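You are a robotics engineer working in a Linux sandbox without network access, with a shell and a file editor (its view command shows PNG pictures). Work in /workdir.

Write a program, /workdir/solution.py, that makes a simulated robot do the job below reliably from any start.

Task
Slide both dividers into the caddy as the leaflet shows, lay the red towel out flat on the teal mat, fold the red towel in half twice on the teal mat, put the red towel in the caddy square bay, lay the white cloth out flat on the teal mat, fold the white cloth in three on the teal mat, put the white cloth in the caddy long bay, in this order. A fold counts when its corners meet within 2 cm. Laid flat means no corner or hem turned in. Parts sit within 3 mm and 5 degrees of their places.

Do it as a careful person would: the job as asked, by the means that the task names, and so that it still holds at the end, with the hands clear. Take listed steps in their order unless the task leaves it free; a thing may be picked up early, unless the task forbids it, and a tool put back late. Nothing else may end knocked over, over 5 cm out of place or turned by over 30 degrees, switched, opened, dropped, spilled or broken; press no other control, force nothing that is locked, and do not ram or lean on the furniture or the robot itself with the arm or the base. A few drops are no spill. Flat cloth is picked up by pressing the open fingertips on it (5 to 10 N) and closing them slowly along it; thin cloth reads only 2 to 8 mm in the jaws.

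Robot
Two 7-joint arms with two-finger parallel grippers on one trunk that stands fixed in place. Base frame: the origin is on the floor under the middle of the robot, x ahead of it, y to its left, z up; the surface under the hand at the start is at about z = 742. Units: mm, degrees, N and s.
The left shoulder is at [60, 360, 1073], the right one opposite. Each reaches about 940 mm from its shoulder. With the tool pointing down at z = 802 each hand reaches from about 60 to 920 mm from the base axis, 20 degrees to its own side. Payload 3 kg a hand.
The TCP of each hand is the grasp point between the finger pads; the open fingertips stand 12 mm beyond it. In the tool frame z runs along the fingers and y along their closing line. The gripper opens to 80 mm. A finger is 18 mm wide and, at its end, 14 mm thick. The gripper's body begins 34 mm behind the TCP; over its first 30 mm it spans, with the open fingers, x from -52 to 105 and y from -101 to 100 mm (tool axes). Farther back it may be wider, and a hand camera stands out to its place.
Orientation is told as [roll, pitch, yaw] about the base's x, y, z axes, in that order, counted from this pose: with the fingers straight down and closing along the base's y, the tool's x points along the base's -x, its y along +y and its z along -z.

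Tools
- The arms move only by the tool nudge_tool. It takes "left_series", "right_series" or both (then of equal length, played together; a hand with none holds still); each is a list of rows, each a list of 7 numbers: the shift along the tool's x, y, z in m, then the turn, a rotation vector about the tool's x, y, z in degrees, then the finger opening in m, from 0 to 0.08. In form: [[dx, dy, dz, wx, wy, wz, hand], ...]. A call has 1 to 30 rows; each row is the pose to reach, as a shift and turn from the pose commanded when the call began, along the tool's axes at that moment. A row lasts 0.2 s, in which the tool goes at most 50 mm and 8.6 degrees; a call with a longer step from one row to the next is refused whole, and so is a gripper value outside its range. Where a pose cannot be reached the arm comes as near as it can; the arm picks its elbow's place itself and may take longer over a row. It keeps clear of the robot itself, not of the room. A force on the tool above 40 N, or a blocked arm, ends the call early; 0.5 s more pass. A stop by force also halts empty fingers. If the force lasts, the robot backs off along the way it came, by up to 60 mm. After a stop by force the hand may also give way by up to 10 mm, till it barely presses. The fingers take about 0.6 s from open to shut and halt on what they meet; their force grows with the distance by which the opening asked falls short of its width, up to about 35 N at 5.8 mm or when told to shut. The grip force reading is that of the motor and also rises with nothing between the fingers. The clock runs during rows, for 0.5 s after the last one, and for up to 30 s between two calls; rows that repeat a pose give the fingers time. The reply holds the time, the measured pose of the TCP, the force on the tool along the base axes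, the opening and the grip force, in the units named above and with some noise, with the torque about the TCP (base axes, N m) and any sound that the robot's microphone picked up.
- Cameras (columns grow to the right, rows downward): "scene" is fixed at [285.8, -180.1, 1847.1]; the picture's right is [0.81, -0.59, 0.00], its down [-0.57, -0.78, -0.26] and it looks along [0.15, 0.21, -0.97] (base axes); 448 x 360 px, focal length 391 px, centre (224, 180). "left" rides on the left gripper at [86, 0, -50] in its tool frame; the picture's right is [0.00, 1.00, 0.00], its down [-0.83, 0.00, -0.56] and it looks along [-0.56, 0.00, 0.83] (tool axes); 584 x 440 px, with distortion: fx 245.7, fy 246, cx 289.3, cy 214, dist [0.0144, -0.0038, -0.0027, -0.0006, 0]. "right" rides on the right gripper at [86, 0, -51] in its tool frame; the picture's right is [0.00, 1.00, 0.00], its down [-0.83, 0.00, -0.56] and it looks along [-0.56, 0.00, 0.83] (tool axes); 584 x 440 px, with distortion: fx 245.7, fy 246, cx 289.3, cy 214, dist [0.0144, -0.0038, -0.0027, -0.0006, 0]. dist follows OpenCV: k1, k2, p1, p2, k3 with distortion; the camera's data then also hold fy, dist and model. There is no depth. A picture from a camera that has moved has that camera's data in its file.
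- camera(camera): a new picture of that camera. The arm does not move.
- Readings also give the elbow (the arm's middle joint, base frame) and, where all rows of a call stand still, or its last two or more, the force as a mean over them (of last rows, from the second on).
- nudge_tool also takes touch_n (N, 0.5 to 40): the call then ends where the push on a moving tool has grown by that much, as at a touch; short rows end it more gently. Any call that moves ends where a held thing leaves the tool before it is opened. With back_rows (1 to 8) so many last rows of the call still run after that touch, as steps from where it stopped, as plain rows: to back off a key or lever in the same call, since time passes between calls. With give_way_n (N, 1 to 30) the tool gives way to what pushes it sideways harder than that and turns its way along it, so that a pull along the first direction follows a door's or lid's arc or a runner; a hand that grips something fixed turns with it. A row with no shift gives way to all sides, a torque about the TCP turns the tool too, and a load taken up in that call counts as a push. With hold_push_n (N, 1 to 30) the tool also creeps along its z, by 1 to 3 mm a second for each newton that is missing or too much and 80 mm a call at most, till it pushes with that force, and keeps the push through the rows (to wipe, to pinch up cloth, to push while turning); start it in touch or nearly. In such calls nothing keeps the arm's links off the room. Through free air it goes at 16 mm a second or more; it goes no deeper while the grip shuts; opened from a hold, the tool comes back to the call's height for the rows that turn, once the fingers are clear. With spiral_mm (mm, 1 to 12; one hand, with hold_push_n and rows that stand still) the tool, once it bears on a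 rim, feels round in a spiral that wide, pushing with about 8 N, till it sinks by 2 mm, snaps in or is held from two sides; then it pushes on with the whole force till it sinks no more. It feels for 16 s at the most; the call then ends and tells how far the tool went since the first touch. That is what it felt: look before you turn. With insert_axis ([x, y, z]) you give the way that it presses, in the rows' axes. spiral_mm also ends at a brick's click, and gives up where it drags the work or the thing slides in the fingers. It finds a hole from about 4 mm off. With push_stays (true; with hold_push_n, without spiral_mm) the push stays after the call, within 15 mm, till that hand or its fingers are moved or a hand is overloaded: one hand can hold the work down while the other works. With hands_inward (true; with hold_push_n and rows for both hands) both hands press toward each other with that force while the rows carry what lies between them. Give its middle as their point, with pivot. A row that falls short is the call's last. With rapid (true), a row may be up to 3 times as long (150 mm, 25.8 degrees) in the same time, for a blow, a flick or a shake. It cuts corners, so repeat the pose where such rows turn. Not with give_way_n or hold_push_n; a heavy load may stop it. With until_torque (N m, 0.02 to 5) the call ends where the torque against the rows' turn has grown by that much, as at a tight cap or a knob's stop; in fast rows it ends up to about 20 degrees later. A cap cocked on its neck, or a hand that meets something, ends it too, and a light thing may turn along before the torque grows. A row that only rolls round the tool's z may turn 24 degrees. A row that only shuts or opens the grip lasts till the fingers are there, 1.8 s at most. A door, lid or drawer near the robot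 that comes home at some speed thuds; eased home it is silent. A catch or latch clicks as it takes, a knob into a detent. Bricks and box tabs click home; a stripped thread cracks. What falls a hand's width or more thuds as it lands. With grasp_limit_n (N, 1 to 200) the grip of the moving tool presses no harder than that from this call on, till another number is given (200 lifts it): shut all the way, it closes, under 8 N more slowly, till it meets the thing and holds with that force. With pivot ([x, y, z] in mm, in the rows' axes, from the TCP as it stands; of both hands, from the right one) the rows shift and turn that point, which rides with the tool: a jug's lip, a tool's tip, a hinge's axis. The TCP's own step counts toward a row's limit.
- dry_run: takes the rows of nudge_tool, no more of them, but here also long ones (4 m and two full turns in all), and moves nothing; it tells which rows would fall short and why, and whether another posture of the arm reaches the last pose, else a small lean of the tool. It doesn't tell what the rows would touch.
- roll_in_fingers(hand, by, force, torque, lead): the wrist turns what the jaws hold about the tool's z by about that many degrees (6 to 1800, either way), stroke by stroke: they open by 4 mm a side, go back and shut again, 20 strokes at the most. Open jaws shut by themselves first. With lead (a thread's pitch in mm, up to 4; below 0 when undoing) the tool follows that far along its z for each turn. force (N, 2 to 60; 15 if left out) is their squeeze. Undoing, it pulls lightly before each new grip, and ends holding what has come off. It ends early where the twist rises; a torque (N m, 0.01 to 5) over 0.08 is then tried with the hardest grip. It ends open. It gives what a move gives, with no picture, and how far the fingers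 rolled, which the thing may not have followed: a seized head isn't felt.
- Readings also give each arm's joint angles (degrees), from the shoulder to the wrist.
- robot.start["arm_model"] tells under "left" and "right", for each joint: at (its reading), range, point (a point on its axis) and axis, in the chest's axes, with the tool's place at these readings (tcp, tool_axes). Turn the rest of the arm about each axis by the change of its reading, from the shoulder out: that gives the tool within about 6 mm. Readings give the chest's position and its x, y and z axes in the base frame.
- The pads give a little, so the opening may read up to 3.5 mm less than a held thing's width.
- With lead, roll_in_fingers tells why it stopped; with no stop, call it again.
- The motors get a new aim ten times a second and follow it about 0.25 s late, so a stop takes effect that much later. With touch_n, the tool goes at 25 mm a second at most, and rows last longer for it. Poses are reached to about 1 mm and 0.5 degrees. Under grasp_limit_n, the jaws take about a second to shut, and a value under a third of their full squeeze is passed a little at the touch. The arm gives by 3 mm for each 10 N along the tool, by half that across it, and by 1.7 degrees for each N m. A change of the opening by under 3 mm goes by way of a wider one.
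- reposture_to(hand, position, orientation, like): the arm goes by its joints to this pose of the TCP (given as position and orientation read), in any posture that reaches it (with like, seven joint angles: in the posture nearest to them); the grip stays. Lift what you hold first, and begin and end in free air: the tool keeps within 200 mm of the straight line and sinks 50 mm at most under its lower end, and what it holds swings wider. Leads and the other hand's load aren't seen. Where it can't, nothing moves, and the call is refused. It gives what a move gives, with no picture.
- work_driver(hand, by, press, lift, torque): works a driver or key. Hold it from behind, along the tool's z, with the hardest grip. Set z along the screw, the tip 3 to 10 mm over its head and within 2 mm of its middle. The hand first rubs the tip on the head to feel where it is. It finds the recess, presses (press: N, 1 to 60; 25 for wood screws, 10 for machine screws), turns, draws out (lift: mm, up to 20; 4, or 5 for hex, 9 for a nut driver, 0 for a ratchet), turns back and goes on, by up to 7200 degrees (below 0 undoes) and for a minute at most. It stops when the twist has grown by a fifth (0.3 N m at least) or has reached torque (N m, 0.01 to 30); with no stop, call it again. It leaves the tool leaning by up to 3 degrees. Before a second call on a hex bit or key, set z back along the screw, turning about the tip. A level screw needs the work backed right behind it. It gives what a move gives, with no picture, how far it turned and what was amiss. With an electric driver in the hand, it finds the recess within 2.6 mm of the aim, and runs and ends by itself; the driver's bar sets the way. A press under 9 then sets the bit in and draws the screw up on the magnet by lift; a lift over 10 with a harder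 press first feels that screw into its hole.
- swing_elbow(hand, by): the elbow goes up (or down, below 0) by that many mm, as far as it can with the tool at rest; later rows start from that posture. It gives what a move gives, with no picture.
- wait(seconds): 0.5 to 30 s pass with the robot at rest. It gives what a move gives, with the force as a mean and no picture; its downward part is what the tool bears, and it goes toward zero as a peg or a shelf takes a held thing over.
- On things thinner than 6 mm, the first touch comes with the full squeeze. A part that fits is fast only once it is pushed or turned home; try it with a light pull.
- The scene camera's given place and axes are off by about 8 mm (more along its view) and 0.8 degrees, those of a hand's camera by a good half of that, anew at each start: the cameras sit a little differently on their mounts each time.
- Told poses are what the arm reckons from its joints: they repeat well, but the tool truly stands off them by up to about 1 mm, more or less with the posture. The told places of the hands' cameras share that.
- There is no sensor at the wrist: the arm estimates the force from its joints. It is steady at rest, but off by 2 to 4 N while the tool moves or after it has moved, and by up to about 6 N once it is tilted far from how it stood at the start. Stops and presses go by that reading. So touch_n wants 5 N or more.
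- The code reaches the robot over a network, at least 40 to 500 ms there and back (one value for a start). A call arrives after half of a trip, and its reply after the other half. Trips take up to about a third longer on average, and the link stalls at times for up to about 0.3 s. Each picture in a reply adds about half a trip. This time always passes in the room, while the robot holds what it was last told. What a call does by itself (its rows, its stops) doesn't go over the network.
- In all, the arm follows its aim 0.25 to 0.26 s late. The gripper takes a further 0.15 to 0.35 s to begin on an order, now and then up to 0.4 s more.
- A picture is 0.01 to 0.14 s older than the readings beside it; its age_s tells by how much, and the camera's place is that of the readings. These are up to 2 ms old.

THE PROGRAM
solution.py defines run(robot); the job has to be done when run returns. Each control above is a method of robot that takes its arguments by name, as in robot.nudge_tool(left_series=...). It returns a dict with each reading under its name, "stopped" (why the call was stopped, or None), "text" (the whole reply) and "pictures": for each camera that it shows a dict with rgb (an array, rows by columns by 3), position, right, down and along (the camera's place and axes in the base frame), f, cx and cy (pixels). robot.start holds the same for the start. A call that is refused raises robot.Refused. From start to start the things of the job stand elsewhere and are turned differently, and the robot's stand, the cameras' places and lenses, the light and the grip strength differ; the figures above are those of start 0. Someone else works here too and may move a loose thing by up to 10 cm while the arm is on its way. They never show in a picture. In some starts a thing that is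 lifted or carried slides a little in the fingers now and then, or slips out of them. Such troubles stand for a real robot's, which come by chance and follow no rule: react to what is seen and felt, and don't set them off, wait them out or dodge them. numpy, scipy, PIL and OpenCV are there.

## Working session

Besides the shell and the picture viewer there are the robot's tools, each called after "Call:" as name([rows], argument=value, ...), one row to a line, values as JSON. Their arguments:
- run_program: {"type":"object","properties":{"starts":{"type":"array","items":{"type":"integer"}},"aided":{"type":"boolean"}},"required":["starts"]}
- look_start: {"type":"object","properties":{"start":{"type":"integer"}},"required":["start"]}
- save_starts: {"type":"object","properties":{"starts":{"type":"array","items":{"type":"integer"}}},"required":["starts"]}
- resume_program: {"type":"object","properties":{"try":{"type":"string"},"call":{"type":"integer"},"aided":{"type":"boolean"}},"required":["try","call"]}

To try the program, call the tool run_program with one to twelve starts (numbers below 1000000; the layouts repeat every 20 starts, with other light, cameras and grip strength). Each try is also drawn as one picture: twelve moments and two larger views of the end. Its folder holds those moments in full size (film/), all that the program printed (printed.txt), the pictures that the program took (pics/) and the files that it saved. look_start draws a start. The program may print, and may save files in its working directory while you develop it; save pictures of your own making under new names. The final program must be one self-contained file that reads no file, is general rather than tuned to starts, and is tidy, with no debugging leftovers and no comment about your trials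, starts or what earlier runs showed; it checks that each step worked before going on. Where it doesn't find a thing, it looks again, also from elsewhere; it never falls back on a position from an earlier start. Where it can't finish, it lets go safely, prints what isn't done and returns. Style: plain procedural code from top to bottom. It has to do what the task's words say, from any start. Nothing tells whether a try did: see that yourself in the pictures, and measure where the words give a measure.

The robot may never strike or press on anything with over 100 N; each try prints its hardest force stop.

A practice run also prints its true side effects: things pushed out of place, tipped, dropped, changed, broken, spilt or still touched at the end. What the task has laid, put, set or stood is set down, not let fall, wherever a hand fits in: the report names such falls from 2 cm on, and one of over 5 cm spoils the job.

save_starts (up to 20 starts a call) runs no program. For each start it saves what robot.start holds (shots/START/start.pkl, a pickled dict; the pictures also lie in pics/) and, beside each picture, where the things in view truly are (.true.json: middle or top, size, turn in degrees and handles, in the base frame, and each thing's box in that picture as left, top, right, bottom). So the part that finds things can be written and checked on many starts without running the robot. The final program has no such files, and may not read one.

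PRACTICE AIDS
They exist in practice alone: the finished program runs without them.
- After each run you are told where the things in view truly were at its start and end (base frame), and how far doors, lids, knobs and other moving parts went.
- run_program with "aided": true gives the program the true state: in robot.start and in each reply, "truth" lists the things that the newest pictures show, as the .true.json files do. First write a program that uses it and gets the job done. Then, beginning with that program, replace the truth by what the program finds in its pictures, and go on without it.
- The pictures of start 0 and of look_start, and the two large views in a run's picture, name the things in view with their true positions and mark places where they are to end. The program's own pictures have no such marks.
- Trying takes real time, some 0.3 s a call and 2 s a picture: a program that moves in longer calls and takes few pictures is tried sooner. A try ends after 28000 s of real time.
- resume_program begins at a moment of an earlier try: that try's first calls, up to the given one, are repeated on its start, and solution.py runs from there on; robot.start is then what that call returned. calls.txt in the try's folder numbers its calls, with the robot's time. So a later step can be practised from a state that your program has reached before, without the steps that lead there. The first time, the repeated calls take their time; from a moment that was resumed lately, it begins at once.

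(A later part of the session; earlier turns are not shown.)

View /workdir/v/b.png

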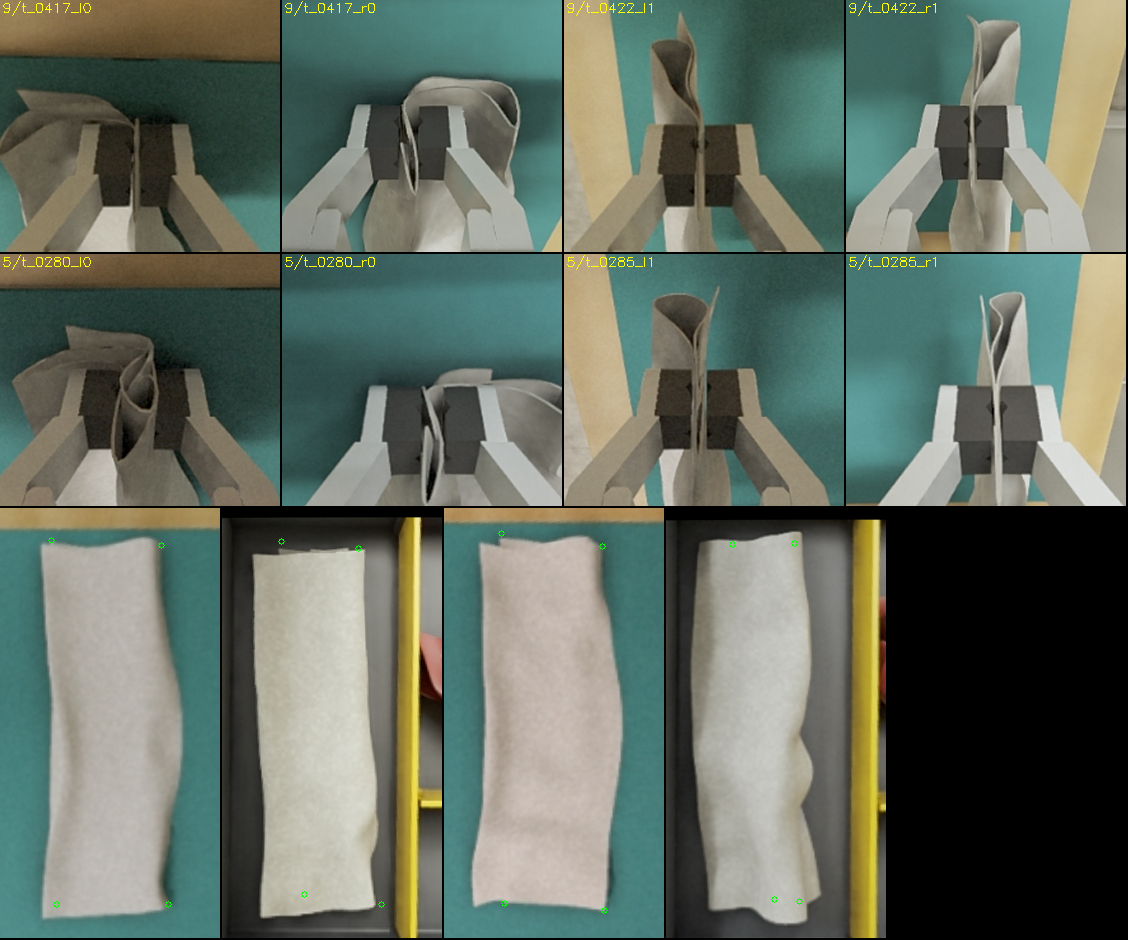

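```bash
cd /workdir/dev; ls -la; wc -l p[0-8]*.py
```

```text
total 388
drwxr-xr-x 2 agent agent  4096 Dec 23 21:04 .
drwxr-xr-x 9 agent agent  4096 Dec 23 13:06 ..
-rw-r--r-- 1 agent agent  2463 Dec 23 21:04 brief.py
-rw-r--r-- 1 agent agent  5113 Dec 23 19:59 dbg.py
-rw-r--r-- 1 agent agent   759 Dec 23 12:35 e1.py
-rw-r--r-- 1 agent agent  1734 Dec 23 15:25 e10.py
-rw-r--r-- 1 agent agent   626 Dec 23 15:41 e11.py
-rw-r--r-- 1 agent agent  1933 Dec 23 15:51 e12.py
-rw-r--r-- 1 agent agent   495 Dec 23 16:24 e13.py
-rw-r--r-- 1 agent agent  1018 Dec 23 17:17 e14.py
-rw-r--r-- 1 agent agent   645 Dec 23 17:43 e15.py
-rw-r--r-- 1 agent agent   681 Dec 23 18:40 e16.py
-rw-r--r-- 1 agent agent  1659 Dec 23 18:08 e16lib.py
-rw-r--r-- 1 agent agent   786 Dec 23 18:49 e17.py
-rw-r--r-- 1 agent agent  2220 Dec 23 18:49 e17lib.py
-rw-r--r-- 1 agent agent  1356 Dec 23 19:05 e18.py
-rw-r--r-- 1 agent agent   711 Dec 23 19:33 e19.py
-rw-r--r-- 1 agent agent   645 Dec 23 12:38 e2.py
-rw-r--r-- 1 agent agent   687 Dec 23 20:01 e20.py
-rw-r--r-- 1 agent agent   876 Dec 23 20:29 e21.py
-rw-r--r-- 1 agent agent  1723 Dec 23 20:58 e22.py
-rw-r--r-- 1 agent agent  1314 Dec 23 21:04 e23.py
-rw-r--r-- 1 agent agent  1747 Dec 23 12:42 e3.py
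-rw-r--r-- 1 agent agent  1173 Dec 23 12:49 e4.py
-rw-r--r-- 1 agent agent   261 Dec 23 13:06 e5.py
-rw-r--r-- 1 agent agent  4244 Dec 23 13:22 e6.py
-rw-r--r-- 1 agent agent  1225 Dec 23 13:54 e7.py
-rw-r--r-- 1 agent agent   550 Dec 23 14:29 e8.py
-rw-r--r-- 1 agent agent  2293 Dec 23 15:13 e9.py
-rw-r--r-- 1 agent agent   360 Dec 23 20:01 ed.py
-rw-r--r-- 1 agent agent  4055 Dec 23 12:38 lib0.py
-rwxr-xr-x 1 agent agent   121 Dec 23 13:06 mk.sh
-rw-r--r-- 1 agent agent   775 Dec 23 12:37 mont.py
-rw-r--r-- 1 agent agent  1531 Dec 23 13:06 off.py
-rw-r--r-- 1 agent agent 13531 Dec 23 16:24 old_p60_a.txt
-rw-r--r-- 1 agent agent 14014 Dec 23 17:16 old_p60_b.txt
-rw-r--r-- 1 agent agent 17290 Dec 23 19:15 old_p60_c.txt
-rw-r--r-- 1 agent agent 21494 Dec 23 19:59 old_p60_d.txt
-rw-r--r-- 1 agent agent 22736 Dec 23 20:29 old_p60_e.txt
-rw-r--r-- 1 agent agent 25482 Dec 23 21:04 old_p60_f.txt
-rw-r--r-- 1 agent agent  1357 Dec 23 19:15 p00_head.py
-rw-r--r-- 1 agent agent  8571 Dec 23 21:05 p10_motion.py
-rw-r--r-- 1 agent agent  7878 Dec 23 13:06 p20_vision.py
-rw-r--r-- 1 agent agent 10231 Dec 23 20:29 p30_survey.py
-rw-r--r-- 1 agent agent 15259 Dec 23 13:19 p40_dividers.py
-rw-r--r-- 1 agent agent  5998 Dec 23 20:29 p50_cloth_seeing.py
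-rw-r--r-- 1 agent agent 26362 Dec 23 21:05 p60_cloth.py
-rw-r--r-- 1 agent agent  1366 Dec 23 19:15 sheet.py
-rw-r--r-- 1 agent agent   602 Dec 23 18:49 st16_4.py
-rw-r--r-- 1 agent agent   695 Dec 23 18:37 tp.py
-rw-r--r-- 1 agent agent   436 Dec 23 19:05 tp2.py
-rw-r--r-- 1 agent agent  1835 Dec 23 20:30 undefined.py
   38 p00_head.py
  203 p10_motion.py
  157 p20_vision.py
  221 p30_survey.py
  299 p40_dividers.py
   99 p50_cloth_seeing.py
  501 p60_cloth.py
 1518 total
```

```bash
cd /workdir/dev; cat p00_head.py p10_motion.py
```

```text
"""Fit the dividers into the caddy, then flatten, fold and stow the towel and the cloth.

Lengths are in mm, angles in degrees, and everything is in the robot's base frame.
"""
import itertools
import math
import re

import cv2
import numpy as np
from scipy import ndimage
from scipy.optimize import least_squares
from scipy.spatial.transform import Rotation

HANDS = ("left", "right")
SIDE = {"left": 1.0, "right": -1.0}
SHOULDER = {"left": np.array([60.0, 360.0]), "right": np.array([60.0, -360.0])}
REACH = 795.0                      # level reach from a shoulder with the tool pointing down
TIP = 12.0                         # the fingertips stand this far beyond the TCP
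CAMERA_AT = np.array([86.0, 0.0, -50.0])
UP = np.array([0.0, 0.0, 1.0])

SURFACE = 742.0                    # about the height of the work surface, until it is measured
MAT_SIZE = (340.0, 320.0)
MAT_THICKNESS = 2.0
MAT_TINT = np.array([0.477, 1.0, 0.951])
CADDY_SIZE, CADDY_HEIGHT, CADDY_WALL = 304.0, 40.0, 4.0
LONG_SLOT, SHORT_SLOT = -24.0, 45.0        # how far the slots lie from the caddy's middle, in its own axes
DIVIDER_LENGTH = {"long": 294.0, "short": 168.0}
DIVIDER_HEIGHT, DIVIDER_THICKNESS = 50.0, 4.0
CLOTH_SIDE = 260.0
CLOTH_NAME = {"red": "red towel", "white": "white cloth"}

STATE = {}


class Trouble(Exception):
    """A step did not come out as it should."""


# ---------------------------------------------------------------- moving the hands

def turned(yaw=0.0, pitch=0.0, roll=0.0):
    """Tool axes for these angles, counted from the pose with the fingers straight down."""
    return Rotation.from_euler("xyz", [roll, pitch, yaw], degrees=True).as_matrix() @ np.diag([-1.0, 1.0, -1.0])


def unit(vector):
    return np.asarray(vector, float) / max(np.linalg.norm(vector), 1e-9)


def heading(vector):
    return math.degrees(math.atan2(vector[1], vector[0]))


def towards(angle):
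    return np.array([math.cos(math.radians(angle)), math.sin(math.radians(angle))])


def across(vector):
    """The level vector turned a quarter turn to the left."""
    return np.array([-vector[1], vector[0]])


def wrapped(angle, middle=0.0, period=360.0):
    return (angle - middle + period / 2) % period - period / 2 + middle


def at(xy, z):
    return np.array([xy[0], xy[1], z], float)


def other(hand):
    return "right" if hand == "left" else "left"


def stretch_to(hand, point):
    return np.linalg.norm(np.asarray(point)[:2] - SHOULDER[hand])


def nearer_hand(point):
    return min(HANDS, key=lambda hand: stretch_to(hand, point))


def position(hand):
    return np.array(STATE["reading"][hand + "_position"], float)


def axes(hand):
    roll, pitch, yaw = STATE["reading"][hand + "_orientation"]
    return turned(yaw, pitch, roll)


def force(hand):
    return np.array(STATE["reading"][hand + "_wrist_force"], float)


def opening(hand):
    return STATE["reading"][hand + "_grip_width"]


def holding(hand):
    return STATE["grip"][hand] == 0 and opening(hand) > 0.8


def play(paths, **options):
    """Run each hand through its list of (position, axes, opening); returns why it stopped, or None."""
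    count = max(len(path) for path in paths.values())
    for first in range(0, count, 30):
        series = {}
        for hand, path in paths.items():
            origin, frame = position(hand), axes(hand)
            part = (list(path) + [path[-1]] * (count - len(path)))[first:first + 30]
            series[hand + "_series"] = [
                [float(v) for v in (*(frame.T @ (place - origin) / 1000),
                                    *Rotation.from_matrix(frame.T @ pose).as_rotvec(degrees=True),
                                    min(grip, 80.0) / 1000)]
                for place, pose, grip in part]
            STATE["grip"][hand] = part[-1][2]
        STATE["reading"] = STATE["robot"].nudge_tool(**series, **options)
        if STATE["reading"]["stopped"]:
            return STATE["reading"]["stopped"]
    return None


def yaw_and_lean(hand, pose):
    """Split tool axes into a turn about the vertical, within the wrist's range, and the lean that remains."""
    x, y, z, w = Rotation.from_matrix(pose @ turned().T).as_quat()
    yaw = wrapped(2 * math.degrees(math.atan2(z, w)), -70 * SIDE[hand])
    return yaw, Rotation.from_matrix(turned(yaw).T @ pose).as_rotvec(degrees=True)


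def route(goals, step, rest):
    """Paths that take the hands through their waypoints together, with a soft start and end.

    goals maps a hand to a waypoint (position, axes, opening) or to a list of them; None keeps a value.
    """
    tracks = {}
    for hand, points in goals.items():
        place, pose, grip = position(hand), axes(hand), STATE["grip"][hand]
        track = [np.hstack([place, *yaw_and_lean(hand, pose), grip])]
        for point in points if isinstance(points, list) else [points]:
            point = tuple(point) + (None,) * (3 - len(point))
            place, pose, grip = (old if new is None else new for old, new in zip((place, pose, grip), point))
            track.append(np.hstack([place, *yaw_and_lean(hand, pose), grip]))
        tracks[hand] = np.array(track)
    legs = np.max([np.maximum(np.linalg.norm(np.diff(t[:, :3], axis=0), axis=1) / step,
                              np.hypot(np.diff(t[:, 3]), np.linalg.norm(np.diff(t[:, 4:7], axis=0), axis=1)) / 7.2)
                   for t in tracks.values()], axis=0) + 1e-3
    marks = np.concatenate([[0.0], np.cumsum(legs)])
    strides = np.ones(math.ceil(marks[-1]) + 1)
    strides[[0, -1]] = 0.5
    moments = np.concatenate([np.cumsum(strides) / strides.sum() * marks[-1], [marks[-1]] * rest])
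    paths = {}
    for hand, track in tracks.items():
        rows = np.column_stack([np.interp(moments, marks, track[:, k]) for k in range(7)])
        grips = track[np.clip(np.searchsorted(marks, moments), 1, len(marks) - 1), 7]
        paths[hand] = [(row[:3], turned(row[3]) @ Rotation.from_rotvec(row[4:], degrees=True).as_matrix(), grip)
                       for row, grip in zip(rows, grips)]
    return paths


def move(goals, step=42.0, rest=0, **options):
    """Take the hands through their waypoints, going on where cloth that brushes off an open hand ends a call."""
    paths = route(goals, step, rest)
    for _ in range(4):
        why = play(paths, **options)
        if why: log("STOP", why[:120])  #D
        if not why or "left the tool" not in why:
            break
        reached = int(np.argmin(sum(np.linalg.norm([row[0] - position(hand) for row in path], axis=1) for hand, path in paths.items())))
        paths = {hand: path[reached:] for hand, path in paths.items()}
    return why


def elbow_offset(hand):
    """How far the elbow has swung outward from the upright plane through the shoulder and the wrist."""
    wrist = position(hand) - 200 * axes(hand)[:, 2]
    return SIDE[hand] * (np.array(STATE["reading"][hand + "_elbow"])[:2] - SHOULDER[hand]) @ across(unit(wrist[:2] - SHOULDER[hand]))


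def raise_elbow(hand):
    """Bring back an elbow that has swung aside, where it might meet the wall or the other arm."""
    if abs(STATE["reading"][hand + "_joint angles"][2]) > 30 and position(hand)[2] > STATE["mat"]["z"] + 110:
        log("elbow", hand, elbow_offset(hand), [int(a) for a in STATE["reading"][hand + "_joint angles"]])  #D
        swing(hand, position(hand), axes(hand))
    if abs(elbow_offset(hand)) > (70 if hand == "left" else 110):
        was = elbow_offset(hand)  #D
        STATE["reading"] = STATE["robot"].swing_elbow(hand=hand, by=200)
        log("elbow!", hand, was, elbow_offset(hand), [int(a) for a in STATE["reading"][hand + "_joint angles"]])  #D


def go(goals, **options):
    """Move through free air, and make sure that the hands got there."""
    for _ in range(2):
        why = move(goals, **options)
        if why:
            raise Trouble(why)
        for hand in goals:
            raise_elbow(hand)
        goals = {hand: points[-1] if isinstance(points, list) else points for hand, points in goals.items()}
        if all(np.linalg.norm(position(hand) - point[0]) < 8 for hand, point in goals.items()):
            return
    show("NOT THERE"); log(goals, STATE["reading"]["text"][:400])  #D
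    raise Trouble("a hand did not get to its place")


def swing(hand, place, pose):
    """Take an empty hand a long way by its joints, ending with the elbow upright over the arm's own line."""
    stretch, turn = stretch_to(hand, place), -SIDE[hand] * heading(place[:2] - SHOULDER[hand])
    like = [turn, np.interp(stretch, (350, 800), (-28, 55)), 0, np.interp(stretch, (350, 800), (155, 50)), 0, 65,
            turn + SIDE[hand] * yaw_and_lean(hand, pose)[0]]
    try:
        STATE["reading"] = STATE["robot"].reposture_to(
            hand=hand, position=place.tolist(), like=[float(angle) for angle in like],
            orientation=Rotation.from_matrix(pose @ turned().T).as_euler("xyz", degrees=True).tolist())
        log("swung", hand, [int(a) for a in STATE["reading"][hand + "_joint angles"]], STATE["reading"]["stopped"] or "")  #D
    except STATE["robot"].Refused as refusal:
        log("REFUSED", hand, place, str(refusal)[:200])  #D
        pass


def settle(hand, place, pose):
    """Bring a hand to a pose as exactly as the arm allows."""
    for _ in range(4):
        why = move({hand: (place, pose)}, step=15.0, rest=1)
        if why:
            raise Trouble(why)
        if np.linalg.norm(position(hand) - place) < 0.35 and Rotation.from_matrix(axes(hand).T @ pose).magnitude() < 0.003:
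            return


def set_grip(grips, rows=1):
    """Open or shut the fingers with the hands at rest."""
    return play({hand: [(position(hand), axes(hand), grip)] * rows for hand, grip in grips.items()})


def camera_pose(spot, yaw=0.0, pitch=20.0, roll=0.0):
    """The waypoint that brings a hand's camera to the spot."""
    pose = turned(yaw, pitch, roll)
    return np.asarray(spot, float) - pose @ CAMERA_AT, pose
```

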